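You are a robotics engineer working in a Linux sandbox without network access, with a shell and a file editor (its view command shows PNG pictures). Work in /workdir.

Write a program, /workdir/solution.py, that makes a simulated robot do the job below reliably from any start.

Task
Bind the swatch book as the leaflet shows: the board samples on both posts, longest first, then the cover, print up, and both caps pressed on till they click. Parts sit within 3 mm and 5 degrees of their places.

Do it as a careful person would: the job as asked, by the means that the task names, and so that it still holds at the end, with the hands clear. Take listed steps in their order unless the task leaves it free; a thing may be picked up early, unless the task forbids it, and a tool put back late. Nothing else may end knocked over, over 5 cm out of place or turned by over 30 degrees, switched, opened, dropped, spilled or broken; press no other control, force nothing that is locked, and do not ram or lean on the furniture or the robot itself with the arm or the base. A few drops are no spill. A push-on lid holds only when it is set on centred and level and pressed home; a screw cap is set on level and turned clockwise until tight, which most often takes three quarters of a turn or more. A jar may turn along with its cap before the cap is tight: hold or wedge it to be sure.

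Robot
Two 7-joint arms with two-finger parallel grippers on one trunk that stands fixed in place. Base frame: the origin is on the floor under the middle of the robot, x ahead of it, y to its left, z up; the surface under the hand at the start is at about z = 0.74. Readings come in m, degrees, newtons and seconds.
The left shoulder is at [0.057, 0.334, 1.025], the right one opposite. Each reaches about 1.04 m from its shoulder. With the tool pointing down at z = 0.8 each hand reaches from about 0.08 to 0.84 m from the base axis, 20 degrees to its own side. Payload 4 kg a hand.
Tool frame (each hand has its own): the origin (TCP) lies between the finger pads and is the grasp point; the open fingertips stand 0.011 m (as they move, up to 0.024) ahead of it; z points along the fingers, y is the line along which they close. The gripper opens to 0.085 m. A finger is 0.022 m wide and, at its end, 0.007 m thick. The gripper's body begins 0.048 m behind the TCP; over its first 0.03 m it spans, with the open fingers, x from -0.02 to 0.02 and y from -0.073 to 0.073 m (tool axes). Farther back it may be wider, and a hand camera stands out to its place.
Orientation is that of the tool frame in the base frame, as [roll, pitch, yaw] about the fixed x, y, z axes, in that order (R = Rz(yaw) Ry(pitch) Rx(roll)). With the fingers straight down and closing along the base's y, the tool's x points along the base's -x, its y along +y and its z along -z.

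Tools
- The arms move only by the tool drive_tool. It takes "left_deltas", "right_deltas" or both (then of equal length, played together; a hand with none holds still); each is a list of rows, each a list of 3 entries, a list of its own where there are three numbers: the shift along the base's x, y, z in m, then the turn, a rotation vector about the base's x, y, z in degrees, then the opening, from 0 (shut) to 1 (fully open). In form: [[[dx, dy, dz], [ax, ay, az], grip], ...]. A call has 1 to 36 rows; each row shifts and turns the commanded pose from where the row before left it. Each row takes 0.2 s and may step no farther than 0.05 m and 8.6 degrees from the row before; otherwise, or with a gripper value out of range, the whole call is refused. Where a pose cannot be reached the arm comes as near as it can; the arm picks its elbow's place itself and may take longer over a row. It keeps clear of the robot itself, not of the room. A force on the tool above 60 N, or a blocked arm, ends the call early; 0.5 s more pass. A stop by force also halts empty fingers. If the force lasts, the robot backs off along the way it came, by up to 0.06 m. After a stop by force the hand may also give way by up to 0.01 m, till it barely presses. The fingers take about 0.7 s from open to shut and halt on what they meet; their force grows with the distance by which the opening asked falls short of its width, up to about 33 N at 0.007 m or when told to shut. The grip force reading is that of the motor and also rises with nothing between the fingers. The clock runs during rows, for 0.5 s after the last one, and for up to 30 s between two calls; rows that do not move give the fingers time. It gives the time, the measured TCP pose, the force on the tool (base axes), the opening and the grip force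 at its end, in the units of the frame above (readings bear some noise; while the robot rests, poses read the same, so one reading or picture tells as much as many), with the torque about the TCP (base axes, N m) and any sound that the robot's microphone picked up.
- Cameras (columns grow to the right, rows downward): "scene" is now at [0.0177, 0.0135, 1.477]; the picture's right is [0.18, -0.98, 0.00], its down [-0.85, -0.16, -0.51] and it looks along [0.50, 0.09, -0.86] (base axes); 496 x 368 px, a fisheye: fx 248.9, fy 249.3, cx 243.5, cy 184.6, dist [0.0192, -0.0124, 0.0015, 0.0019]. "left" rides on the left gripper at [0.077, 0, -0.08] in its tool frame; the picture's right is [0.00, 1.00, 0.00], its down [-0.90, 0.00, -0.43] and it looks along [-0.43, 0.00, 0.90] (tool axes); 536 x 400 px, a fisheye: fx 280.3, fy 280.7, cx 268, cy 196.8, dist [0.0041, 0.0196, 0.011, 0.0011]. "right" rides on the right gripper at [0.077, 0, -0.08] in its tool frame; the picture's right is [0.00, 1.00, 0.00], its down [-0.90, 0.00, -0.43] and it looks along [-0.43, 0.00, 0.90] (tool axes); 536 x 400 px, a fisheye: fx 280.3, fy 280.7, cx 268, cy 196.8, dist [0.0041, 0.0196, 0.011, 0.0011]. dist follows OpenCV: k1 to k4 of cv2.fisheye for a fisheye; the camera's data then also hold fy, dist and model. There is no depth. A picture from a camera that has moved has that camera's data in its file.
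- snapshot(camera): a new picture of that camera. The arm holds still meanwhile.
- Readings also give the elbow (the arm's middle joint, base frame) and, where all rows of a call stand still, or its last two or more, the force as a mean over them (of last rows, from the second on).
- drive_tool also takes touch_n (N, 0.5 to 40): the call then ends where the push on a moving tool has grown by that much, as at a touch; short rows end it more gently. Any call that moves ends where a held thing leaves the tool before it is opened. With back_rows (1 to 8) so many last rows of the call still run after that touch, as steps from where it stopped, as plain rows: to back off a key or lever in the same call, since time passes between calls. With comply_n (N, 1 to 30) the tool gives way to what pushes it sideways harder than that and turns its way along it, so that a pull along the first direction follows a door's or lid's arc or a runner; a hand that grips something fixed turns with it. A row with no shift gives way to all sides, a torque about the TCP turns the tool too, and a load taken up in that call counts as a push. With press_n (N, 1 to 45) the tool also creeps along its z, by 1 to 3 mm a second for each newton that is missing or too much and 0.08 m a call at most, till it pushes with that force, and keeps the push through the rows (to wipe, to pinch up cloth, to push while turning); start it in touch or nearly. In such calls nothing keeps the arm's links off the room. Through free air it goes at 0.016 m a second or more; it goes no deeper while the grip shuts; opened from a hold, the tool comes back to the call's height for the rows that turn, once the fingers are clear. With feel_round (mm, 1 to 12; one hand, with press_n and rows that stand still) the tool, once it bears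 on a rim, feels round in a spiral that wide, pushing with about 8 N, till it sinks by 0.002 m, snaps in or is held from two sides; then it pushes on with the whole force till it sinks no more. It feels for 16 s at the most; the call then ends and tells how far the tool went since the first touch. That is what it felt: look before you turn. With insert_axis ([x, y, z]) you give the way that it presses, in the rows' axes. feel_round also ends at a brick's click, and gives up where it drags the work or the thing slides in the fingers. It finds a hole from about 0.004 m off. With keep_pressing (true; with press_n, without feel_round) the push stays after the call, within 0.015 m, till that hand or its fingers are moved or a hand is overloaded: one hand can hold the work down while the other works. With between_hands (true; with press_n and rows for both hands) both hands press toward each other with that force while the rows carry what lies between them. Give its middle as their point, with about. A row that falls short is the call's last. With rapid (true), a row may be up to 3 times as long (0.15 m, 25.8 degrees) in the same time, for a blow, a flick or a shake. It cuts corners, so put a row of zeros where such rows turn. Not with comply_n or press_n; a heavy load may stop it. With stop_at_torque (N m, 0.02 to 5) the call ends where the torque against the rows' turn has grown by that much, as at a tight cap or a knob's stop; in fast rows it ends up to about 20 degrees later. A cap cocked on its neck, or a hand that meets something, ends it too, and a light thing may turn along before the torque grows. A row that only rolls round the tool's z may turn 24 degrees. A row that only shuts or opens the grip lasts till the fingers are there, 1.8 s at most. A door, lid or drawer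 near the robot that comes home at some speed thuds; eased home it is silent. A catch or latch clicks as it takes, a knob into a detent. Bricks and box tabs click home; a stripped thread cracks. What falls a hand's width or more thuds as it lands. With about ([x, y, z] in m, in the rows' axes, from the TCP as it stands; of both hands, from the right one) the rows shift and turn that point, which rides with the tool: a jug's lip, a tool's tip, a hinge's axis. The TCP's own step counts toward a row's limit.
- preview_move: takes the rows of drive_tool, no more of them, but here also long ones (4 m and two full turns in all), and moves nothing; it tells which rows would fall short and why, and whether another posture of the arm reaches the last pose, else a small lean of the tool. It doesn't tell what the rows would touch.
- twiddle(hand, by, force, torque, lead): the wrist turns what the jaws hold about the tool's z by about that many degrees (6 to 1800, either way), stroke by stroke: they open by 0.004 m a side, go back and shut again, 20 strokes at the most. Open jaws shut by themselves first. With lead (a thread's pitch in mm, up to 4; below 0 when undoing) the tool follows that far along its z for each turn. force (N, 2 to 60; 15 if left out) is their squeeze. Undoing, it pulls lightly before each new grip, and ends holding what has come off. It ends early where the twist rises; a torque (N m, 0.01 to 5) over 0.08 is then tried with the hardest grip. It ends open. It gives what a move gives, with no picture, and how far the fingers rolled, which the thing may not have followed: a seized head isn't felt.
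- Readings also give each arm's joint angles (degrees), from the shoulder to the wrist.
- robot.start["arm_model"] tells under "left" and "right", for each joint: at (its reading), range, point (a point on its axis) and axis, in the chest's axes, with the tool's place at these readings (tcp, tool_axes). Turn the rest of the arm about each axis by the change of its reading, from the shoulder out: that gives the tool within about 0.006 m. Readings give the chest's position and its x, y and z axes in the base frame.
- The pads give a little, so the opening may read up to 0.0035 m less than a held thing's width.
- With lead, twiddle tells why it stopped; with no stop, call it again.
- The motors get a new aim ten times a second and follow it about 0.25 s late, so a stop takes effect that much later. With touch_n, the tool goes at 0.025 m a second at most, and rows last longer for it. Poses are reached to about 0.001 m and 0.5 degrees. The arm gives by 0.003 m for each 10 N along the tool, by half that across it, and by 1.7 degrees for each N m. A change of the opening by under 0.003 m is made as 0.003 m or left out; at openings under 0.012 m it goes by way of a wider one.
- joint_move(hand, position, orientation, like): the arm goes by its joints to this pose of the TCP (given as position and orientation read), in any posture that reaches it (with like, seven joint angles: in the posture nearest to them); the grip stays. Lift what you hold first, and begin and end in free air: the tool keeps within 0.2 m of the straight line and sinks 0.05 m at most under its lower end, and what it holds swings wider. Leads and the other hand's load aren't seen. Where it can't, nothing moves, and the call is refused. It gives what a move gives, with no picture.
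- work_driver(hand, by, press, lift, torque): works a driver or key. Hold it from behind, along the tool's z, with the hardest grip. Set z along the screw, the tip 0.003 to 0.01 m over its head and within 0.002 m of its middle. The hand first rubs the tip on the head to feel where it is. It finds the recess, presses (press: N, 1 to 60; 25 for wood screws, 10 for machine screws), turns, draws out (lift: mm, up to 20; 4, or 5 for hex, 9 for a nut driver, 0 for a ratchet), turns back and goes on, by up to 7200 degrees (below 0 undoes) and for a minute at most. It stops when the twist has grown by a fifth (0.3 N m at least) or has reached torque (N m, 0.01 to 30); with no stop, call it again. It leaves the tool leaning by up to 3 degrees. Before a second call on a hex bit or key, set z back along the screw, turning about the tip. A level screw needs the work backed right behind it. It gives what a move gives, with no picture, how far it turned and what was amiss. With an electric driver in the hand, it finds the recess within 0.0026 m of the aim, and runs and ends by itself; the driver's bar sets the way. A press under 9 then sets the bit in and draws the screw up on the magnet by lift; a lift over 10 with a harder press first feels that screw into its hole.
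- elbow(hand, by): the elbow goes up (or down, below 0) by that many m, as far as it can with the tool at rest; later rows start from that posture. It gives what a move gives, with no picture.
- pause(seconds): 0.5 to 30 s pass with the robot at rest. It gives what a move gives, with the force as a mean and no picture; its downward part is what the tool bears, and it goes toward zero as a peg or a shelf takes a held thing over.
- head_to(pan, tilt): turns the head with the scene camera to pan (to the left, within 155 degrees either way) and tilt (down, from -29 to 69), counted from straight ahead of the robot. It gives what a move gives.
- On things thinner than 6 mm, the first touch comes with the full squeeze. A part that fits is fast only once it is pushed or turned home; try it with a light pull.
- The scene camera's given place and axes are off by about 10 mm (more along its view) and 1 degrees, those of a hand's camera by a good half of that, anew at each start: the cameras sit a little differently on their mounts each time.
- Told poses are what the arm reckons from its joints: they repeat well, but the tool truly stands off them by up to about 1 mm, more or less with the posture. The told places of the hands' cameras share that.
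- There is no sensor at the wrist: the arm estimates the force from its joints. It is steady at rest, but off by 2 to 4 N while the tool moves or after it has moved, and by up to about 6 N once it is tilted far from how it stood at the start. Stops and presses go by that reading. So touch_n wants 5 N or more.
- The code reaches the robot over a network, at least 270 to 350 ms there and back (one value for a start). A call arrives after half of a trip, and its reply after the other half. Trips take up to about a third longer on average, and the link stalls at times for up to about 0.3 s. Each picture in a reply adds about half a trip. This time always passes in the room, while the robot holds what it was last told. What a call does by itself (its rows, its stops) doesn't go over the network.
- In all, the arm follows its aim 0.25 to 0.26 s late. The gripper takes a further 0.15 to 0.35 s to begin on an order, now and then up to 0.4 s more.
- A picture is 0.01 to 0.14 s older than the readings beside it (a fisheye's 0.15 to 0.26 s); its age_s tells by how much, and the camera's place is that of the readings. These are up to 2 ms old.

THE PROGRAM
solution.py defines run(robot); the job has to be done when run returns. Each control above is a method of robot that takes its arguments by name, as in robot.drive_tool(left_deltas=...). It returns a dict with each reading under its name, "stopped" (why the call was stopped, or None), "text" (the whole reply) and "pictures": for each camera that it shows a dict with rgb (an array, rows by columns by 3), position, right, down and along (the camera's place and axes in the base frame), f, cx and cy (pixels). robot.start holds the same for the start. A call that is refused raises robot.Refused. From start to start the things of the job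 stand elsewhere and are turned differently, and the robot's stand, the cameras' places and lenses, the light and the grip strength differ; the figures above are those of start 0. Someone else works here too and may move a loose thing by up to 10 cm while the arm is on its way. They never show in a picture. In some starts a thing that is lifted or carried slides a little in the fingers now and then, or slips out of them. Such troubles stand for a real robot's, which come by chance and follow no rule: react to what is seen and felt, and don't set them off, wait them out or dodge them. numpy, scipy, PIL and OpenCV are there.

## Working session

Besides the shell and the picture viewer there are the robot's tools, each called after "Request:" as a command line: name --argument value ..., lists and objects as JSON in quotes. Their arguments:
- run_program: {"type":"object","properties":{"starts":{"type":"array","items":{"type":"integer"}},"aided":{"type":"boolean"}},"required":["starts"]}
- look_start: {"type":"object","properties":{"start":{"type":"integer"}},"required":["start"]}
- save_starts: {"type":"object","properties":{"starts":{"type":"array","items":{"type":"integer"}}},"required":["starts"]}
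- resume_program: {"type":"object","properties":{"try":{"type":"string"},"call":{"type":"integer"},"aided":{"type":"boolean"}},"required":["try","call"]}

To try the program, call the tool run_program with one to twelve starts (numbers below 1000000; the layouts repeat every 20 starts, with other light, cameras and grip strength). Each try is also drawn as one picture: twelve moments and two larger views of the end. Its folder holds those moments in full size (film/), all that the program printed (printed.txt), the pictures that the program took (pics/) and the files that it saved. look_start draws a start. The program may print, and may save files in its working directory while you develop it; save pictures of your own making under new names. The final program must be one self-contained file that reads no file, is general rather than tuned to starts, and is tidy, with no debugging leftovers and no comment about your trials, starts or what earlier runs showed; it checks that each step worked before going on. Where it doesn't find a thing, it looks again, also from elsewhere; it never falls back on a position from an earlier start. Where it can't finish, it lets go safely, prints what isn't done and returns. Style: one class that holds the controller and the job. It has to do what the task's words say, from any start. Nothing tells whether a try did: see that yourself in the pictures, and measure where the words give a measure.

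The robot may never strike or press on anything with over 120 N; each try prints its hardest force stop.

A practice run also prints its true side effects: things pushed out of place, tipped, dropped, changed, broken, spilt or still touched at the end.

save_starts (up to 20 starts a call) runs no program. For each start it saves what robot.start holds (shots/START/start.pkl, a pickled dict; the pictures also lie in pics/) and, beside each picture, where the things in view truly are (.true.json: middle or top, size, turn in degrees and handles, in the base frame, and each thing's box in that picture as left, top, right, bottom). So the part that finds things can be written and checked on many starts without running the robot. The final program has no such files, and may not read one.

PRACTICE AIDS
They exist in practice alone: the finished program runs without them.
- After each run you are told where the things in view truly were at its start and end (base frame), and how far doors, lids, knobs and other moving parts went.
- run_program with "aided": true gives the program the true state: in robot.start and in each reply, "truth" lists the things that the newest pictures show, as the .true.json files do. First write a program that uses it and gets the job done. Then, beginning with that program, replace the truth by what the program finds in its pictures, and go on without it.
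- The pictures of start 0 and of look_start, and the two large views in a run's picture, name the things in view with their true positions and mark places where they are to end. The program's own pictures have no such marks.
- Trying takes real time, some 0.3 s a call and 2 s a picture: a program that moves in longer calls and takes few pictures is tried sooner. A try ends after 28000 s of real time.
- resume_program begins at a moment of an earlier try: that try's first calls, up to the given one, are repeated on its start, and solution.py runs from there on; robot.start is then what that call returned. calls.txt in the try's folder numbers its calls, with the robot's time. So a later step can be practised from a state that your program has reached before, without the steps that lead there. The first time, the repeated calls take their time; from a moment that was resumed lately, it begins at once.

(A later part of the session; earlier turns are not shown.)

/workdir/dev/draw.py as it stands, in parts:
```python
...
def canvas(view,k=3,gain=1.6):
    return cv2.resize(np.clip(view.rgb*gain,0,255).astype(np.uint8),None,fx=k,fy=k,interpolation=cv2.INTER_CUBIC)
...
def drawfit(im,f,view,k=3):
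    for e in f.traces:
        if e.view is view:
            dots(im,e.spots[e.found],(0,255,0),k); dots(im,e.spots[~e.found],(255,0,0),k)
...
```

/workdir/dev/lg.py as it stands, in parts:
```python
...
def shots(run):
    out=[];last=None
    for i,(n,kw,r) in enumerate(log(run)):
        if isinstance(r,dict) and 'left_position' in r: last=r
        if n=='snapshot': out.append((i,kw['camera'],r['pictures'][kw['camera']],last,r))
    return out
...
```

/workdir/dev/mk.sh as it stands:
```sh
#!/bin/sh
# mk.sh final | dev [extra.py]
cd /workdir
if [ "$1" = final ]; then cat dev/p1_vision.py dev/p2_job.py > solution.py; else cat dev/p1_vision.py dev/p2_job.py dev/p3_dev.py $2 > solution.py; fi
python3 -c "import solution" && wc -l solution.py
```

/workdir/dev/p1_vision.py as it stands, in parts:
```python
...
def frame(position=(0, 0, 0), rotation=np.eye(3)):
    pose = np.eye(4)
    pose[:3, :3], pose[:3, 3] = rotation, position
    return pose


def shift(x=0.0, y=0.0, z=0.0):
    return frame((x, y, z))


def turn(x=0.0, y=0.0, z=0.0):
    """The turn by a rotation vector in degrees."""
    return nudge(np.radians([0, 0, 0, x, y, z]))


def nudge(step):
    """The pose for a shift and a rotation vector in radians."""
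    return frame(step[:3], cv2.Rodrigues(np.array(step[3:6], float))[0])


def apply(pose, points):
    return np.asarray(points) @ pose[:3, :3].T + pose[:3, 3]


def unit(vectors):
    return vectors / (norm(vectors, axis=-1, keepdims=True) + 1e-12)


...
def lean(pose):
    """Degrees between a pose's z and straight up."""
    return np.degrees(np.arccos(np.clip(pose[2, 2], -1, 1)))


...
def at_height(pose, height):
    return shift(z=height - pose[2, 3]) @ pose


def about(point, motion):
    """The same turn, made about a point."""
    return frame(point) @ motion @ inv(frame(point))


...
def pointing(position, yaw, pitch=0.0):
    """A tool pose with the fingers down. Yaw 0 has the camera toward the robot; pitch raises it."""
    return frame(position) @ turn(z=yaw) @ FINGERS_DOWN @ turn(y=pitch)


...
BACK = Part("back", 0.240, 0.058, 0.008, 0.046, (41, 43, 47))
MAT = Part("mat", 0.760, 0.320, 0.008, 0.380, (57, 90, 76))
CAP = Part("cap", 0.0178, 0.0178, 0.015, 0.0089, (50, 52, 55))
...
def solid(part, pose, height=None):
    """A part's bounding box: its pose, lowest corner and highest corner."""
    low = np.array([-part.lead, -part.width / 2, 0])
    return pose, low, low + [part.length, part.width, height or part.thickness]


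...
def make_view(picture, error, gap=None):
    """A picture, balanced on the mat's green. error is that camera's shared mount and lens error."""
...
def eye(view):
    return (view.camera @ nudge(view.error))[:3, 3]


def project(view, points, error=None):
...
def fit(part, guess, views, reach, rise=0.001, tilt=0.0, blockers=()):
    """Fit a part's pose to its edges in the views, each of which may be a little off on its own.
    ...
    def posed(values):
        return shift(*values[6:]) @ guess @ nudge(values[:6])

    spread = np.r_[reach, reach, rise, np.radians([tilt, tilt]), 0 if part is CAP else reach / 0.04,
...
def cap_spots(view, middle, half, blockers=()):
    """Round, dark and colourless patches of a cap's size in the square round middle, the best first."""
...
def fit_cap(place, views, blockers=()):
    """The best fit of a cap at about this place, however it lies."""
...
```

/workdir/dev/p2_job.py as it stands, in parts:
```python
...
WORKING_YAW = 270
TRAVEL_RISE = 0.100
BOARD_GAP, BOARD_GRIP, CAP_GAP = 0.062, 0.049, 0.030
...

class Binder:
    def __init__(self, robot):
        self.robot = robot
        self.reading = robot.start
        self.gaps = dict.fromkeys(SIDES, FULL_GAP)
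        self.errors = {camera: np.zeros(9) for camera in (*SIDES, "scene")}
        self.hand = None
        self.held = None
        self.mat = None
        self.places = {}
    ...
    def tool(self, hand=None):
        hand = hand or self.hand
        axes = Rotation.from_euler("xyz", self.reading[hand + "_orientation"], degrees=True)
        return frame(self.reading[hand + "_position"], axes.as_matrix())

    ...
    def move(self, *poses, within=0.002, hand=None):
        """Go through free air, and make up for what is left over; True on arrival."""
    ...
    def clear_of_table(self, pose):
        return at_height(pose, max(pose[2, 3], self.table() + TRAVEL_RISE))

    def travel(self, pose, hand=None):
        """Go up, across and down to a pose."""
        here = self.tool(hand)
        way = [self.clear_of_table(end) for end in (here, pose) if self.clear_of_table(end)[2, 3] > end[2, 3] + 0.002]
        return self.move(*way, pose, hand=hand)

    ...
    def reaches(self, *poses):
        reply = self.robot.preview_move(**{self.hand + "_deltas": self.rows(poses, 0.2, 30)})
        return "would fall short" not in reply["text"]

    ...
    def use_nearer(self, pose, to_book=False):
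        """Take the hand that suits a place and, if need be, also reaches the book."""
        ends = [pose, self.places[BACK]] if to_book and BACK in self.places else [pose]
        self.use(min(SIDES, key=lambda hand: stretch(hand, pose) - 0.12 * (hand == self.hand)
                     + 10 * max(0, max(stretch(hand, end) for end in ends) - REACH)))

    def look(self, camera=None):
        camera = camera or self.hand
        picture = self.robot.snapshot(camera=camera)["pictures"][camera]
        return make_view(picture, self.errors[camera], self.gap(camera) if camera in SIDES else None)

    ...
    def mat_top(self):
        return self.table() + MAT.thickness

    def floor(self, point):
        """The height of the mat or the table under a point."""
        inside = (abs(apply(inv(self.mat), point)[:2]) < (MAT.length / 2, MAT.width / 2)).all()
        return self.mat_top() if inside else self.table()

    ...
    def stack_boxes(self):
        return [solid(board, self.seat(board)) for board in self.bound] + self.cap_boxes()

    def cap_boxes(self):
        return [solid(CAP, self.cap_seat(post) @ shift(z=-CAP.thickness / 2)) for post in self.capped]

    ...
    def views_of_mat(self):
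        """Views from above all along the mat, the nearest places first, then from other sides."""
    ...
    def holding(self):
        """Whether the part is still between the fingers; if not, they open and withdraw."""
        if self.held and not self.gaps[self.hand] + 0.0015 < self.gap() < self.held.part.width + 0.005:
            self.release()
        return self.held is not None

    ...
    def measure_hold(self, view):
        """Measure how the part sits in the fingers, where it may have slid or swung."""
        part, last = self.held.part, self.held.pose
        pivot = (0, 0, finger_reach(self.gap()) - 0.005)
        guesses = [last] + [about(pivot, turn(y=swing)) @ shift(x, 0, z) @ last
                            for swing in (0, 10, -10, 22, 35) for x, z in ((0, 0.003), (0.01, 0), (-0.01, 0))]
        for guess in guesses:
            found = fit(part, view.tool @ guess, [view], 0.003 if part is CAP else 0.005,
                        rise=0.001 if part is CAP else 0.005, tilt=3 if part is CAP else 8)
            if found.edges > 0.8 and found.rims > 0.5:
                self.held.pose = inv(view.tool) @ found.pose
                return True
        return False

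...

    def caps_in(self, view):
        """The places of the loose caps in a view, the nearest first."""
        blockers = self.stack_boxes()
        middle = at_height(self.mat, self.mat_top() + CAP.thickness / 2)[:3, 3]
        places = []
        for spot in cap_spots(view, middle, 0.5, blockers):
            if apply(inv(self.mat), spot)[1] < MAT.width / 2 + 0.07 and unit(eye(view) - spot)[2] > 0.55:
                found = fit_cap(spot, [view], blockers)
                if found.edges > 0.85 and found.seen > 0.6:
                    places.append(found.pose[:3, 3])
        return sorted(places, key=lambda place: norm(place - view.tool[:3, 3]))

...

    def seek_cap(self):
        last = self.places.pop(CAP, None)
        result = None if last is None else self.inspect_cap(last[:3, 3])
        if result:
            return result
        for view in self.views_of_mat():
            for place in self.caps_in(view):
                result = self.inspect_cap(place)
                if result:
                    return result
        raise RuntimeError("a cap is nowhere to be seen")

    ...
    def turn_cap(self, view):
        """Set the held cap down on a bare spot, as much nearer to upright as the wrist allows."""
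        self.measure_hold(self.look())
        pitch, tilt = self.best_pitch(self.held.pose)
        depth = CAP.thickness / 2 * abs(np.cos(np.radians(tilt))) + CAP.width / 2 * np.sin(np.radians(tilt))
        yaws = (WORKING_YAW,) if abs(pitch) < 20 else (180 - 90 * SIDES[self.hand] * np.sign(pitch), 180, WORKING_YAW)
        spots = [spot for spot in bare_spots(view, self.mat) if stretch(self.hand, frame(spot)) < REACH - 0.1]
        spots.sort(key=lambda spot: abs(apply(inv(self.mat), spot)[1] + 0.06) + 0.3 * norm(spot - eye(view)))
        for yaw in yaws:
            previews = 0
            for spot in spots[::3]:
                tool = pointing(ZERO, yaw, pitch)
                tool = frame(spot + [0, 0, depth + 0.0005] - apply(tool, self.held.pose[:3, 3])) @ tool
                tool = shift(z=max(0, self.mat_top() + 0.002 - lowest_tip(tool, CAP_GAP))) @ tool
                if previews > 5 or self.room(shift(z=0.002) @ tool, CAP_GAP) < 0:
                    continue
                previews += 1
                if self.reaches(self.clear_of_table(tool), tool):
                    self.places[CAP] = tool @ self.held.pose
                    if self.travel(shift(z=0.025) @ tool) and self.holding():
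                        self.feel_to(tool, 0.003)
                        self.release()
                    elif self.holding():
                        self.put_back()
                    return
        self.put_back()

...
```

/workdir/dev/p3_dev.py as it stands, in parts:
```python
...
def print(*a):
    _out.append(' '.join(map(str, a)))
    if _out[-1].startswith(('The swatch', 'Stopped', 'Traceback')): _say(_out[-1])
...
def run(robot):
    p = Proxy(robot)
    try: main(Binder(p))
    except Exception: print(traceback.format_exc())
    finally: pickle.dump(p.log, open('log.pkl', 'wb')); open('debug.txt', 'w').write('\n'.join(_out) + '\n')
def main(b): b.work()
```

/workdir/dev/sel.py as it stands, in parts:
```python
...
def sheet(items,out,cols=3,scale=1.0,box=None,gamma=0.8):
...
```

```bash
cd /workdir; python3 - <<'E'
s=open('dev/p2_job.py').read()
a=s.index('    def caps_in(self, view):'); b=s.index('    def seek_cap(self):')
s=s[:a]+'''    def caps_in(self, view, agreement=0.85):
        """The places of the loose caps in a view, the nearest first."""
        blockers = self.book_boxes()
        middle = at_height(self.mat, self.mat_top() + CAP.thickness / 2)[:3, 3]
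        places = []
        for spot in cap_spots(view, middle, 0.5, blockers):
            if apply(inv(self.mat), spot)[1] < MAT.width / 2 + 0.07 and unit(eye(view) - spot)[2] > 0.55:
                found = fit_cap(spot, [view], blockers)
                if found.edges > agreement and found.seen > 0.6:
                    places.append(found.pose[:3, 3])
        return sorted(places, key=lambda place: norm(place - view.tool[:3, 3]))

    def settle_cap(self, found, views):
        """Sharpen the fit of a cap that stands or lies squarely, by the height at which it must then be."""
        pose, tilt = found.pose, lean(found.pose)
        square = 90 * round(tilt / 90)
        height = self.floor(pose[:3, 3]) + cap_depth(square)
        if abs(tilt - square) > 10 or abs(pose[2, 3] - height) > 0.005:
            return pose
        axis = unit(np.cross([0, 0, 1], pose[:3, 2]))
        rest = at_height(about(pose[:3, 3], turn(*axis * (square - tilt))) @ pose, height)
        again = fit(CAP, rest, views, 0.003, rise=0.0002, tilt=5 if square == 90 else 1, blockers=self.book_boxes())
        return again.pose if again.miss < found.miss + 0.15 else pose

    def inspect_cap(self, place):
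        """Measure the cap at about this place from two sides; gives its pose and the first view, or None."""
        self.use_nearer(frame(place), to_book=True)
        self.gaps[self.hand] = CAP_GAP
        for _ in range(3):
            x, y, _ = apply(inv(self.mat), place)
            views = []
            for along, across in ((0.085, -0.075 * np.sign(y)), (0.0, 0.0)):
                position = apply(self.mat, (x + along, min(y + across, 0.14), TRAVEL_RISE))
                self.travel(pointing(position, WORKING_YAW))
                views.append(self.look())
            places = self.caps_in(views[1], 0.6) or self.caps_in(views[0], 0.75)
            if not places:
                return None
            last, place = place, min(places, key=lambda other: norm(other - place))
            found = fit_cap(place, views, self.book_boxes())
            if norm((place - last)[:2]) < 0.03 and found.edges > 0.75 and abs(found.pose[2, 3] - self.mat_top() - 0.01) < 0.016:
                return self.settle_cap(found, views), views[0]
        return None

'''+s[b:]
s=s.replace('''    def cap_boxes(self):
''','''    def book_boxes(self):
        return [solid(BACK, self.places[BACK])] + self.stack_boxes()

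    def cap_boxes(self):
''')
s=s.replace('''        depth = CAP.thickness / 2 * abs(np.cos(np.radians(tilt))) + CAP.width / 2 * np.sin(np.radians(tilt))
''','').replace("[0, 0, depth + 0.0005]","[0, 0, cap_depth(tilt) + 0.0005]")
s=s.replace('''class Binder:
''','''def cap_depth(tilt):
    """How far a cap that leans by so many degrees reaches below its middle."""
    return CAP.thickness / 2 * abs(np.cos(np.radians(tilt))) + CAP.width / 2 * np.sin(np.radians(tilt))


class Binder:
''')
s=s.replace('''                if self.reaches(self.clear_of_table(tool), tool):
                    self.places[CAP] = tool @ self.held.pose
                    if self.travel(shift(z=0.025) @ tool) and self.holding():
''','''                over = self.clear_of_table(tool)
                way = frame(over[:3, 3], self.tool()[:3, :3]), over, shift(z=0.025) @ tool
                if self.reaches(*way, tool):
                    self.places[CAP] = tool @ self.held.pose
                    if self.move(*way) and self.holding():
''')
s=s.replace('''        for view in self.views_of_mat():
            for place in self.caps_in(view):
                result = self.inspect_cap(place)
                if result:
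                    return result
''','''        for agreement in (0.85, 0.7):
            for view in self.views_of_mat():
                for place in self.caps_in(view, agreement):
                    result = self.inspect_cap(place)
                    if result:
                        return result
''')
open('dev/p2_job.py','w').write(s)
E
cat > dev/tc4.py <<'E'
import sys,time; sys.path.insert(0,'dev'); sys.path.insert(0,'.')
import pickle, numpy as np, lg, solution as S
from types import SimpleNamespace as NS
np.set_printoptions(precision=1,suppress=True)
for run in sys.argv[1:]:
    L=lg.log(run); err,mat=pickle.load(open(f'runs/{run}/cal.pkl','rb'))
    b=S.Binder(NS(start=L[0][2])); b.mat=mat; b.places[S.BACK]=S.shift(5,5,0)
    sh=lg.shots(run)
    for A,B in zip(sh,sh[1:]):
        if B[0]-A[0]>3 or A[1]!=B[1] or A[1]=='scene' or abs(A[3][A[1]+'_finger_gap']-0.03)>0.002: continue
        V=[S.make_view(x[2],err[x[1]],0.03) for x in (A,B)]
        if abs(V[0].tool[2,3]-0.84)>0.004 or abs(V[1].tool[2,3]-0.84)>0.004: continue
        caps=[t for t in B[4]['truth'] if t['name']=='post cap']
        c=min(caps,key=lambda t:np.linalg.norm(np.array(t['centre'][:2])-V[1].tool[:2,3])); C=np.array(c['centre'])
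        f=S.fit_cap(C+[0.002,-0.002,0.003],V); p=b.settle_cap(f,V)
        print(run,A[0],c['tilt'],f'e{f.edges:.2f} m{f.miss:.2f} lean {S.lean(f.pose):.0f}',(f.pose[:3,3]-C)*1e3,f'-> {S.lean(p):.0f}',(p[:3,3]-C)*1e3, np.degrees(np.arctan2(p[1,2],p[0,2])).round())
E
dev/mk.sh dev; python3 dev/tc4.py 008_start6 008_start11 008_start1
```

```text
1358 solution.py
008_start6 194 0 e0.98 m0.17 lean 1 [ 1.1 -0.   0.2] -> 0 [1.1 0.  0.3] 36.0
008_start6 226 180 e0.89 m0.24 lean 180 [ 0.8  0.2 -0.3] -> 180 [0.9 0.2 0.3] -142.0
008_start6 238 180 e0.88 m0.27 lean 180 [ 0.6  0.4 -0.1] -> 180 [0.6 0.5 0.3] -170.0
008_start6 244 180 e0.89 m0.24 lean 180 [ 0.6  0.4 -0.3] -> 180 [0.7 0.5 0.3] -172.0
008_start6 254 180 e0.90 m0.24 lean 179 [ 0.7  0.3 -0.2] -> 180 [0.8 0.4 0.3] -151.0
008_start6 290 90 e0.90 m0.40 lean 88 [ 1.7  0.6 -0.5] -> 88 [ 1.7  0.6 -0.6] 88.0
008_start6 296 90 e0.93 m0.35 lean 88 [ 1.7  0.7 -0.4] -> 88 [ 1.7  0.7 -0.4] 87.0
008_start6 324 0 e1.00 m0.13 lean 0 [0.8 0.4 0.1] -> 0 [0.8 0.4 0.3] 47.0
008_start11 176 0 e0.95 m0.21 lean 0 [ 0.7 -1.1  0.4] -> 0 [ 0.7 -1.   0.4] 85.0
008_start11 214 90 e0.95 m0.25 lean 90 [ 0.6 -0.5 -3.1] -> 90 [ 0.6 -0.4 -3. ] -1.0
008_start11 224 90 e0.98 m0.23 lean 90 [ 0.6 -0.7 -2.8] -> 90 [ 0.6 -0.7 -2.6] -1.0
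008_start11 241 90 e0.93 m0.38 lean 88 [-0.  -0.3 -1.2] -> 88 [-0.  -0.3 -1.2] 89.0
008_start11 247 90 e0.86 m0.36 lean 89 [ 0.4  0.1 -0.6] -> 89 [ 0.3  0.1 -0.7] 91.0
008_start11 265 0 e0.99 m0.15 lean 1 [ 0.7 -0.4 -0.8] -> 1 [ 0.9 -0.2  0.3] 67.0
008_start1 192 0 e0.98 m0.18 lean 1 [ 0.9 -0.5 -0.1] -> 1 [ 0.9 -0.5  0.1] 37.0
008_start1 230 0 e0.95 m0.25 lean 1 [ 0.2 -0.9 -0.5] -> 0 [ 0.1 -0.8  0.1] 118.0
```

```bash
cd /workdir; python3 - <<'E'
s=open('dev/p1_vision.py').read()
s=s.replace("        return shift(*values[6:]) @ guess @ nudge(values[:6])\n","        return shift(*values[:3]) @ shift(*values[6:]) @ guess @ nudge([0, 0, 0, *values[3:6]])\n")
open('dev/p1_vision.py','w').write(s)
E
dev/mk.sh dev; python3 dev/tc4.py 008_start6 008_start11 008_start1; cat > dev/th.py <<'E'
import sys,time; sys.path.insert(0,'dev'); sys.path.insert(0,'.')
import pickle, re, numpy as np, lg, solution as S
from draw import canvas,drawfit,sheet
np.set_printoptions(precision=1,suppress=True)
out=[]
for run in sys.argv[1:]:
    L=lg.log(run); err,mat=pickle.load(open(f'runs/{run}/cal.pkl','rb'))
    dbg=open(f'runs/{run}/debug.txt').read().split('\n'); n=None; part=None
    for l in dbg:
        if 'snapshot' in l: n=int(l.split()[0][1:])
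        if l.startswith('> bind'): part=[b for b in S.BOARDS if b.name in l][0]
        if l.startswith('> fit_cap'): part=S.CAP
        if l.startswith('< measure_hold (view) = False'):
            r=L[n][2]; cam=L[n][1]['camera']; v=S.make_view(r['pictures'][cam],err[cam],L[n-1][2][cam+'_finger_gap'])
            t=[t for t in r['truth'] if (t['name']=='post cap' if part is S.CAP else part.name.split()[0] in t['name'])]
            t=min(t,key=lambda t:np.linalg.norm(np.array(t['centre'])-v.tool[:3,3])); C=np.array(t['centre'])
            if part is S.CAP: f=S.fit_cap(C,[v])
            else: f=S.fit(part,S.frame(C)@S.turn(z=t['yaw'])@S.shift(part.lead-part.length/2,0,-part.thickness/2),[v],0.005,0.005,8)
            print(run,n,part.name,l[30:],f'e{f.edges:.2f} r{f.rims:.2f} s{f.seen:.2f} m{f.miss:.2f}')
            im=canvas(v,3); drawfit(im,f,v,3); x,y=(S.project(v,C)*3).astype(int)
            out.append((str(n),im[max(y-300,0):y+200,x-250:x+250]))
sheet(out,'dev/v/a.png',3,1,None)
E
python3 dev/th.py 008_start6 008_start11 008_start1
```

```text
1358 solution.py
008_start6 194 0 e0.98 m0.17 lean 1 [ 1.1 -0.   0.2] -> 0 [1.1 0.  0.3] 36.0
008_start6 226 180 e0.89 m0.24 lean 180 [ 0.8  0.1 -0.3] -> 180 [0.9 0.2 0.3] -142.0
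008_start6 238 180 e0.88 m0.27 lean 180 [ 0.6  0.4 -0.1] -> 180 [0.6 0.5 0.3] -170.0
008_start6 244 180 e0.89 m0.24 lean 180 [ 0.6  0.4 -0.2] -> 180 [0.7 0.5 0.3] -173.0
008_start6 254 180 e0.90 m0.24 lean 179 [ 0.7  0.3 -0.2] -> 180 [0.8 0.4 0.3] -150.0
008_start6 290 90 e0.90 m0.40 lean 88 [ 1.7  0.6 -0.5] -> 88 [ 1.7  0.6 -0.3] 88.0
008_start6 296 90 e0.93 m0.35 lean 88 [ 1.7  0.7 -0.4] -> 88 [ 1.7  0.7 -0.3] 87.0
008_start6 324 0 e1.00 m0.13 lean 0 [0.8 0.4 0.1] -> 0 [0.8 0.4 0.3] 47.0
008_start11 176 0 e0.95 m0.21 lean 0 [ 0.7 -1.1  0.4] -> 0 [ 0.7 -1.   0.4] 85.0
008_start11 214 90 e0.95 m0.25 lean 90 [ 0.6 -0.5 -3.1] -> 90 [-0.2 -0.  -0.3] -1.0
008_start11 224 90 e0.98 m0.23 lean 90 [ 0.6 -0.7 -2.8] -> 90 [-0.1 -0.3 -0.3] -1.0
008_start11 241 90 e0.93 m0.38 lean 88 [-0.  -0.3 -1.2] -> 88 [ 0.2 -0.1 -0.2] 89.0
008_start11 247 90 e0.86 m0.36 lean 89 [ 0.4  0.1 -0.6] -> 89 [ 0.5  0.2 -0.2] 91.0
008_start11 265 0 e0.99 m0.15 lean 1 [ 0.7 -0.4 -0.8] -> 1 [ 0.9 -0.2  0.3] 67.0
008_start1 192 0 e0.98 m0.18 lean 1 [ 0.9 -0.5 -0.1] -> 1 [ 0.9 -0.5  0.1] 37.0
008_start1 230 0 e0.95 m0.25 lean 1 [ 0.2 -0.9 -0.5] -> 0 [ 0.1 -0.8  0.1] 118.0
008_start6 168 cover [1.3, 0.3, -19.6] h-0.1 l0.3 e1.00 r0.50 s0.85 m0.39
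008_start6 178 cover [1.3, 0.3, -19.6] h-0.1 l0.4 e0.99 r0.50 s0.85 m0.38
008_start6 271 cap [-3.2, 0.5, -20.7] h-61.0 l165.6 e0.76 r0.75 s0.59 m0.35
008_start11 190 cap [0.3, -0.2, -21.5] h90.1 l0.6 e1.00 r0.50 s0.57 m0.30
008_start11 234 cap [4.5, 0.4, -21.6] h-0.2 l135.6 e1.00 r0.00 s0.50 m0.24
008_start1 176 cover [1.6, 0.7, -19.4] h-0.1 l0.5 e0.95 r0.38 s0.85 m0.48
```

View /workdir/dev/v/a.png

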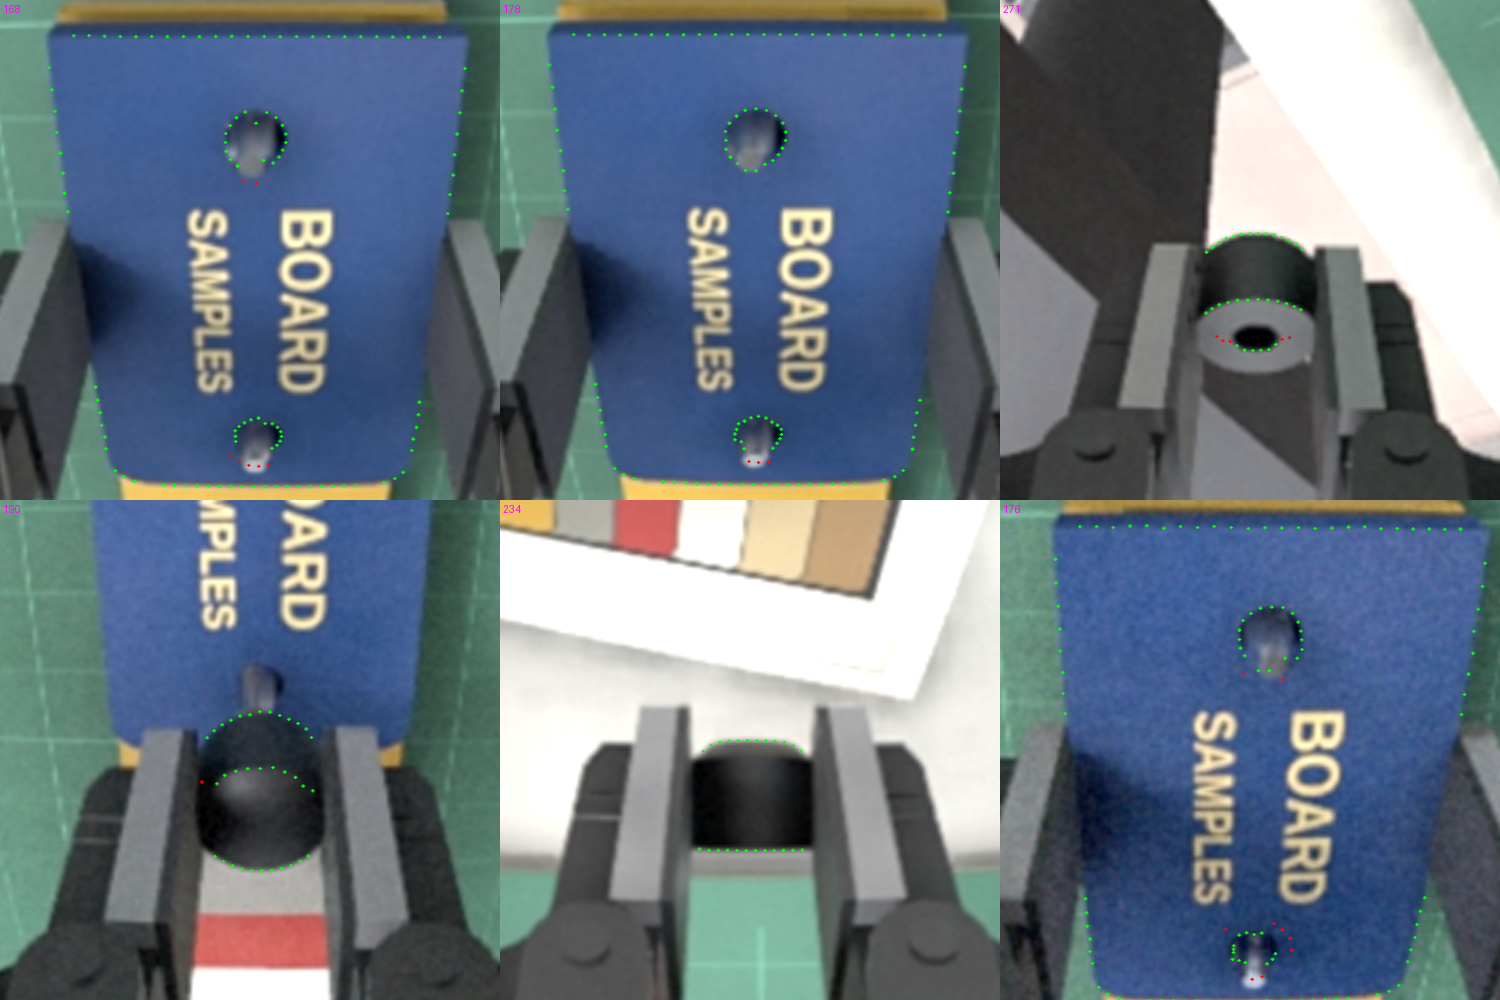

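```bash
cd /workdir; python3 - <<'E'
s=open('dev/p2_job.py').read()
s=s.replace("            if found.edges > 0.8 and found.rims > 0.5:\n","            if found.edges > (0.8 if found.rims > 0.5 else 0.9):\n")
open('dev/p2_job.py','w').write(s)
s=open('dev/p3_dev.py').read()
s=s.replace("    try: main(Binder(p))\n","    b = Binder(p)\n    try: main(b)\n").replace("    finally: pickle","    finally: pickle.dump((b.errors, b.mat), open('cal.pkl', 'wb')); pickle")
open('dev/p3_dev.py','w').write(s)
E
dev/mk.sh dev; df -h /workdir | tail -1; du -sh runs/008_start6
```

```text
1359 solution.py
/dev/vda        252G  1.9G   80G   3% /
90M	runs/008_start6
```

Request:
run_program --starts '[22,23,24,25,27,28,29,30]' --aided true

```text
start 22: the program ran to its end; ended at 423 s after 241 calls; force stops 0; side effects: none; picture: runs/009_start22/film.png
truly, at the start (base frame, m): honeycomb board sample middle [0.397, 0.25, 0.761], turned -88.0 degrees; double wall board sample middle [0.597, 0.25, 0.759], turned -92.0 degrees; foam board sample middle [0.397, -0.25, 0.758], turned -89.0 degrees; red flute board sample middle [0.597, -0.25, 0.758], turned -91.0 degrees; grey chip board sample middle [0.497, 0.25, 0.758], turned -87.0 degrees; gold foil board sample middle [0.497, -0.25, 0.758], turned -93.0 degrees; swatch book cover middle [0.387, 0.03, 0.758], turned -90.0 degrees; post cap middle [0.451, 0.098, 0.755], turned -57.0 degrees; post cap middle [0.323, 0.104, 0.747], turned -109.0 degrees; swatch work board middle [0.497, 0.0, 0.748], turned -90.0 degrees; swatch book back middle [0.547, 0.0, 0.777], turned -90.0 degrees; swatch book leaflet middle [0.812, 0.107, 0.873], turned -89.0 degrees
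truly, at the end (base frame, m): honeycomb board sample middle [0.55, 0.0, 0.761], turned -90.0 degrees; double wall board sample middle [0.55, 0.012, 0.769], turned -90.0 degrees; foam board sample middle [0.55, 0.023, 0.775], turned -91.0 degrees; red flute board sample middle [0.55, 0.035, 0.78], turned -91.0 degrees; grey chip board sample middle [0.551, 0.047, 0.783], turned -91.0 degrees; gold foil board sample middle [0.55, 0.06, 0.787], turned -90.0 degrees; swatch book cover middle [0.55, 0.074, 0.792], turned -91.0 degrees; post cap middle [0.55, 0.046, 0.804], turned -57.0 degrees; post cap middle [0.551, 0.102, 0.804], turned -19.0 degrees; yellow t-shirt middle [0.551, 0.709, 0.77], its own corners (two of the hem, then the upper outer ends) [[0.521, 0.697, 0.751], [0.546, 0.692, 0.741], [0.611, 0.624, 0.741], [0.527, 0.81, 0.742]], the middle of its top edge [0.597, 0.727, 0.742], 22% lying open
The swatch book is bound.

start 23: the program ran to its end; ended at 420 s after 237 calls; force stops 0; side effects: none; picture: runs/009_start23/film.png
truly, at the start (base frame, m): honeycomb board sample middle [0.397, 0.25, 0.761], turned -88.0 degrees; double wall board sample middle [0.597, 0.25, 0.759], turned -92.0 degrees; foam board sample middle [0.397, -0.25, 0.758], turned -89.0 degrees; red flute board sample middle [0.597, -0.25, 0.758], turned -91.0 degrees; grey chip board sample middle [0.497, 0.25, 0.758], turned -87.0 degrees; gold foil board sample middle [0.497, -0.25, 0.758], turned -93.0 degrees; swatch book cover middle [0.387, 0.03, 0.758], turned -90.0 degrees; post cap middle [0.481, -0.046, 0.755], turned 36.0 degrees; post cap middle [0.65, 0.001, 0.755], turned 21.0 degrees; swatch work board middle [0.497, 0.0, 0.748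], turned -90.0 degrees; swatch book back middle [0.547, 0.0, 0.777], turned -90.0 degrees; swatch book leaflet middle [0.815, 0.015, 0.873], turned -93.0 degrees
truly, at the end (base frame, m): honeycomb board sample middle [0.548, 0.001, 0.761], turned -90.0 degrees; double wall board sample middle [0.549, 0.013, 0.769], turned -90.0 degrees; foam board sample middle [0.549, 0.026, 0.775], turned -90.0 degrees; red flute board sample middle [0.549, 0.038, 0.78], turned -90.0 degrees; grey chip board sample middle [0.548, 0.05, 0.783], turned -90.0 degrees; gold foil board sample middle [0.548, 0.062, 0.787], turned -90.0 degrees; swatch book cover middle [0.548, 0.075, 0.792], turned -90.0 degrees; post cap middle [0.548, 0.047, 0.804], turned 111.0 degrees; post cap middle [0.548, 0.103, 0.804], turned -54.0 degrees; yellow t-shirt middle [0.552, 0.709, 0.77], its own corners (two of the hem, then the upper outer ends) [[0.521, 0.696, 0.751], [0.546, 0.692, 0.741], [0.611, 0.624, 0.741], [0.528, 0.809, 0.742]], the middle of its top edge [0.597, 0.726, 0.742], 22% lying open
The swatch book is bound.

start 24: the program ran to its end; ended at 429 s after 243 calls; force stops 0; side effects: none; picture: runs/009_start24/film.png
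truly, at the start (base frame, m): honeycomb board sample middle [0.397, 0.25, 0.761], turned -88.0 degrees; double wall board sample middle [0.597, 0.25, 0.759], turned -92.0 degrees; foam board sample middle [0.397, -0.25, 0.758], turned -89.0 degrees; red flute board sample middle [0.597, -0.25, 0.758], turned -91.0 degrees; grey chip board sample middle [0.497, 0.25, 0.758], turned -87.0 degrees; gold foil board sample middle [0.497, -0.25, 0.758], turned -93.0 degrees; swatch book cover middle [0.387, 0.03, 0.758], turned -90.0 degrees; post cap middle [0.442, 0.009, 0.755], turned 44.0 degrees; post cap middle [0.34, 0.212, 0.755], turned -140.0 degrees; swatch work board middle [0.497, 0.0, 0.748], turned -90.0 degrees; swatch book back middle [0.547, 0.0, 0.777], turned -90.0 degrees; yellow t-shirt middle [0.552, 0.709, 0.77], its own corners (two of the hem, then the upper outer ends) [[0.521, 0.696, 0.751], [0.546, 0.692, 0.741], [0.611, 0.624, 0.741], [0.528, 0.809, 0.742]], the middle of its top edge [0.597, 0.726, 0.742], 22% lying open; swatch book leaflet middle [0.818, 0.117, 0.873], turned -92.0 degrees
truly, at the end (base frame, m): honeycomb board sample middle [0.548, 0.002, 0.761], turned -90.0 degrees; double wall board sample middle [0.549, 0.014, 0.769], turned -90.0 degrees; foam board sample middle [0.549, 0.025, 0.775], turned -90.0 degrees; red flute board sample middle [0.549, 0.037, 0.78], turned -90.0 degrees; grey chip board sample middle [0.549, 0.05, 0.783], turned -90.0 degrees; gold foil board sample middle [0.549, 0.061, 0.787], turned -90.0 degrees; swatch book cover middle [0.55, 0.075, 0.792], turned -90.0 degrees; post cap middle [0.549, 0.047, 0.804], turned 45.0 degrees; post cap middle [0.549, 0.103, 0.804], turned -140.0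 degrees; yellow t-shirt middle [0.552, 0.709, 0.77], its own corners (two of the hem, then the upper outer ends) [[0.521, 0.696, 0.751], [0.546, 0.692, 0.741], [0.611, 0.624, 0.741], [0.528, 0.809, 0.742]], the middle of its top edge [0.597, 0.726, 0.742], 22% lying open
The swatch book is bound.

start 25: the program ran to its end; ended at 597 s after 352 calls; force stops 0; side effects: none; picture: runs/009_start25/film.png
truly, at the start (base frame, m): honeycomb board sample middle [0.397, 0.15, 0.761], turned -88.0 degrees; double wall board sample middle [0.597, 0.15, 0.759], turned -92.0 degrees; foam board sample middle [0.397, -0.35, 0.758], turned -89.0 degrees; red flute board sample middle [0.597, -0.35, 0.758], turned -91.0 degrees; grey chip board sample middle [0.497, 0.15, 0.758], turned -87.0 degrees; gold foil board sample middle [0.497, -0.35, 0.758], turned -93.0 degrees; swatch book cover middle [0.387, -0.07, 0.758], turned -90.0 degrees; post cap middle [0.467, -0.033, 0.755], turned 32.0 degrees; post cap middle [0.324, -0.047, 0.747], turned 164.0 degrees; swatch work board middle [0.497, -0.1, 0.748], turned -90.0 degrees; swatch book back middle [0.547, -0.1, 0.777], turned -90.0 degrees; swatch book leaflet middle [0.821, -0.122, 0.873], turned -101.0 degrees
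truly, at the end (base frame, m): honeycomb board sample middle [0.547, -0.096, 0.761], turned -89.0 degrees; double wall board sample middle [0.546, -0.084, 0.769], turned -89.0 degrees; foam board sample middle [0.546, -0.07, 0.775], turned -90.0 degrees; red flute board sample middle [0.546, -0.058, 0.78], turned -90.0 degrees; grey chip board sample middle [0.546, -0.048, 0.784], turned -90.0 degrees; gold foil board sample middle [0.545, -0.034, 0.788], turned -90.0 degrees; swatch book cover middle [0.387, -0.07, 0.758], turned -90.0 degrees; post cap middle [0.467, -0.033, 0.755], turned 32.0 degrees; post cap middle [0.324, -0.047, 0.747], turned 164.0 degrees; yellow t-shirt middle [0.551, 0.609, 0.77], its own corners (two of the hem, then the upper outer ends) [[0.521, 0.597, 0.751], [0.546, 0.592, 0.741], [0.611, 0.524, 0.741], [0.527, 0.71, 0.742]], the middle of its top edge [0.597, 0.627, 0.742], 22% lying open; swatch work board middle [0.497, -0.1, 0.748], turned -90.0 degrees; swatch book back middle [0.547, -0.095, 0.777], turned -90.0 degrees
Stopped: the gold foil sample wouldn't go onto the posts. Not done: the gold foil sample on the posts, the cover on the posts, the first cap pressed home, the second cap pressed home.

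start 27: the program ran to its end; ended at 461 s after 260 calls; force stops 0; side effects: none; picture: runs/009_start27/film.png
truly, at the start (base frame, m): honeycomb board sample middle [0.297, 0.2, 0.761], turned -88.0 degrees; double wall board sample middle [0.497, 0.2, 0.759], turned -92.0 degrees; foam board sample middle [0.297, -0.3, 0.758], turned -89.0 degrees; red flute board sample middle [0.497, -0.3, 0.758], turned -91.0 degrees; grey chip board sample middle [0.397, 0.2, 0.758], turned -87.0 degrees; gold foil board sample middle [0.397, -0.3, 0.758], turned -93.0 degrees; swatch book cover middle [0.287, -0.02, 0.758], turned -90.0 degrees; post cap middle [0.391, -0.041, 0.755], turned -127.0 degrees; post cap middle [0.372, -0.142, 0.755], turned 67.0 degrees; swatch book leaflet middle [0.713, -0.022, 0.873], turned -92.0 degrees; swatch book back middle [0.447, -0.05, 0.777], turned -90.0 degrees; swatch work board middle [0.397, -0.05, 0.748], turned -90.0 degrees
truly, at the end (base frame, m): honeycomb board sample middle [0.445, -0.046, 0.761], turned -90.0 degrees; double wall board sample middle [0.445, -0.035, 0.769], turned -90.0 degrees; foam board sample middle [0.445, -0.022, 0.775], turned -90.0 degrees; red flute board sample middle [0.446, -0.01, 0.78], turned -89.0 degrees; grey chip board sample middle [0.445, 0.002, 0.783], turned -90.0 degrees; gold foil board sample middle [0.444, 0.014, 0.787], turned -89.0 degrees; swatch book cover middle [0.445, 0.028, 0.792], turned -89.0 degrees; post cap middle [0.445, 0.0, 0.804], turned -39.0 degrees; post cap middle [0.444, 0.056, 0.804], turned 128.0 degrees; yellow t-shirt middle [0.451, 0.659, 0.77], its own corners (two of the hem, then the upper outer ends) [[0.421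, 0.647, 0.751], [0.446, 0.642, 0.741], [0.511, 0.574, 0.741], [0.427, 0.76, 0.742]], the middle of its top edge [0.497, 0.677, 0.742], 22% lying open
The swatch book is bound.

start 28: the program ran to its end; ended at 454 s after 250 calls; force stops 0; side effects: none; picture: runs/009_start28/film.png
truly, at the start (base frame, m): honeycomb board sample middle [0.347, 0.2, 0.761], turned -88.0 degrees; double wall board sample middle [0.547, 0.2, 0.759], turned -92.0 degrees; foam board sample middle [0.347, -0.3, 0.758], turned -89.0 degrees; red flute board sample middle [0.547, -0.3, 0.758], turned -91.0 degrees; grey chip board sample middle [0.447, 0.2, 0.758], turned -87.0 degrees; gold foil board sample middle [0.447, -0.3, 0.758], turned -93.0 degrees; swatch book cover middle [0.337, -0.02, 0.758], turned -90.0 degrees; post cap middle [0.391, -0.065, 0.755], turned 69.0 degrees; post cap middle [0.289, 0.104, 0.755], turned -92.0 degrees; swatch book back middle [0.497, -0.05, 0.777], turned -90.0 degrees; swatch work board middle [0.447, -0.05, 0.748], turned -90.0 degrees; swatch book leaflet middle [0.768, -0.022, 0.873], turned -98.0 degrees
truly, at the end (base frame, m): honeycomb board sample middle [0.496, -0.051, 0.761], turned -90.0 degrees; double wall board sample middle [0.497, -0.04, 0.769], turned -90.0 degrees; foam board sample middle [0.498, -0.027, 0.775], turned -89.0 degrees; red flute board sample middle [0.497, -0.014, 0.78], turned -90.0 degrees; grey chip board sample middle [0.497, -0.003, 0.783], turned -90.0 degrees; gold foil board sample middle [0.496, 0.01, 0.787], turned -90.0 degrees; swatch book cover middle [0.496, 0.023, 0.792], turned -90.0 degrees; post cap middle [0.497, -0.005, 0.804], turned 69.0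 degrees; post cap middle [0.497, 0.051, 0.804], turned -91.0 degrees; yellow t-shirt middle [0.502, 0.659, 0.77], its own corners (two of the hem, then the upper outer ends) [[0.471, 0.646, 0.751], [0.496, 0.642, 0.741], [0.561, 0.574, 0.741], [0.478, 0.759, 0.742]], the middle of its top edge [0.547, 0.676, 0.742], 22% lying open
The swatch book is bound.

start 29: the program ran to its end; ended at 423 s after 237 calls; force stops 0; side effects: none; picture: runs/009_start29/film.png
truly, at the start (base frame, m): honeycomb board sample middle [0.397, 0.25, 0.761], turned -88.0 degrees; double wall board sample middle [0.597, 0.25, 0.759], turned -92.0 degrees; foam board sample middle [0.397, -0.25, 0.758], turned -89.0 degrees; red flute board sample middle [0.597, -0.25, 0.758], turned -91.0 degrees; grey chip board sample middle [0.497, 0.25, 0.758], turned -87.0 degrees; gold foil board sample middle [0.497, -0.25, 0.758], turned -93.0 degrees; swatch book cover middle [0.387, 0.03, 0.758], turned -90.0 degrees; post cap middle [0.606, 0.063, 0.755], turned 145.0 degrees; post cap middle [0.634, -0.044, 0.755], turned -132.0 degrees; swatch book back middle [0.547, 0.0, 0.777], turned -90.0 degrees; swatch work board middle [0.497, 0.0, 0.748], turned -90.0 degrees; swatch book leaflet middle [0.817, 0.103, 0.873], turned -94.0 degrees
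truly, at the end (base frame, m): honeycomb board sample middle [0.548, 0.001, 0.761], turned -90.0 degrees; double wall board sample middle [0.548, 0.013, 0.769], turned -90.0 degrees; foam board sample middle [0.547, 0.024, 0.775], turned -90.0 degrees; red flute board sample middle [0.548, 0.036, 0.78], turned -90.0 degrees; grey chip board sample middle [0.548, 0.048, 0.783], turned -90.0 degrees; gold foil board sample middle [0.547, 0.06, 0.787], turned -90.0 degrees; swatch book cover middle [0.548, 0.074, 0.792], turned -90.0 degrees; post cap middle [0.606, 0.063, 0.755], turned 145.0 degrees; post cap middle [0.634, -0.044, 0.755], turned -132.0 degrees; yellow t-shirt middle [0.552, 0.709, 0.77], its own corners (two of the hem, then the upper outer ends) [[0.521, 0.696, 0.751], [0.546, 0.692, 0.741], [0.611, 0.624, 0.741], [0.528, 0.809, 0.742]], the middle of its top edge [0.597, 0.726, 0.742], 22% lying open
Stopped: the cover wouldn't go onto the posts. Not done: the cover on the posts, the first cap pressed home, the second cap pressed home.

start 30: the program ran to its end; ended at 420 s after 245 calls; force stops 0; side effects: none; picture: runs/009_start30/film.png
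truly, at the start (base frame, m): honeycomb board sample middle [0.397, 0.25, 0.761], turned -88.0 degrees; double wall board sample middle [0.597, 0.25, 0.759], turned -92.0 degrees; foam board sample middle [0.397, -0.25, 0.758], turned -89.0 degrees; red flute board sample middle [0.597, -0.25, 0.758], turned -91.0 degrees; grey chip board sample middle [0.497, 0.25, 0.758], turned -87.0 degrees; gold foil board sample middle [0.497, -0.25, 0.758], turned -93.0 degrees; swatch book cover middle [0.387, 0.03, 0.758], turned -90.0 degrees; post cap middle [0.454, 0.005, 0.755], turned -2.0 degrees; post cap middle [0.327, 0.012, 0.751], turned 55.0 degrees; swatch book back middle [0.547, 0.0, 0.777], turned -90.0 degrees; swatch work board middle [0.497, 0.0, 0.748], turned -90.0 degrees; swatch book leaflet middle [0.791, -0.091, 0.873], turned -86.0 degrees
truly, at the end (base frame, m): honeycomb board sample middle [0.543, 0.001, 0.761], turned -88.0 degrees; double wall board sample middle [0.543, 0.013, 0.769], turned -88.0 degrees; foam board sample middle [0.542, 0.026, 0.775], turned -88.0 degrees; red flute board sample middle [0.541, 0.039, 0.78], turned -88.0 degrees; grey chip board sample middle [0.541, 0.05, 0.783], turned -88.0 degrees; gold foil board sample middle [0.54, 0.062, 0.787], turned -88.0 degrees; swatch book cover middle [0.54, 0.077, 0.792], turned -88.0 degrees; post cap middle [0.542, 0.048, 0.804], turned 45.0 degrees; post cap middle [0.54, 0.104, 0.804], turned 136.0 degrees; yellow t-shirt middle [0.551, 0.709, 0.77], its own corners (two of the hem, then the upper outer ends) [[0.521, 0.697, 0.751], [0.546, 0.692, 0.741], [0.611, 0.624, 0.741], [0.527, 0.81, 0.742]], the middle of its top edge [0.597, 0.727, 0.742], 22% lying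 open
The swatch book is bound.
```

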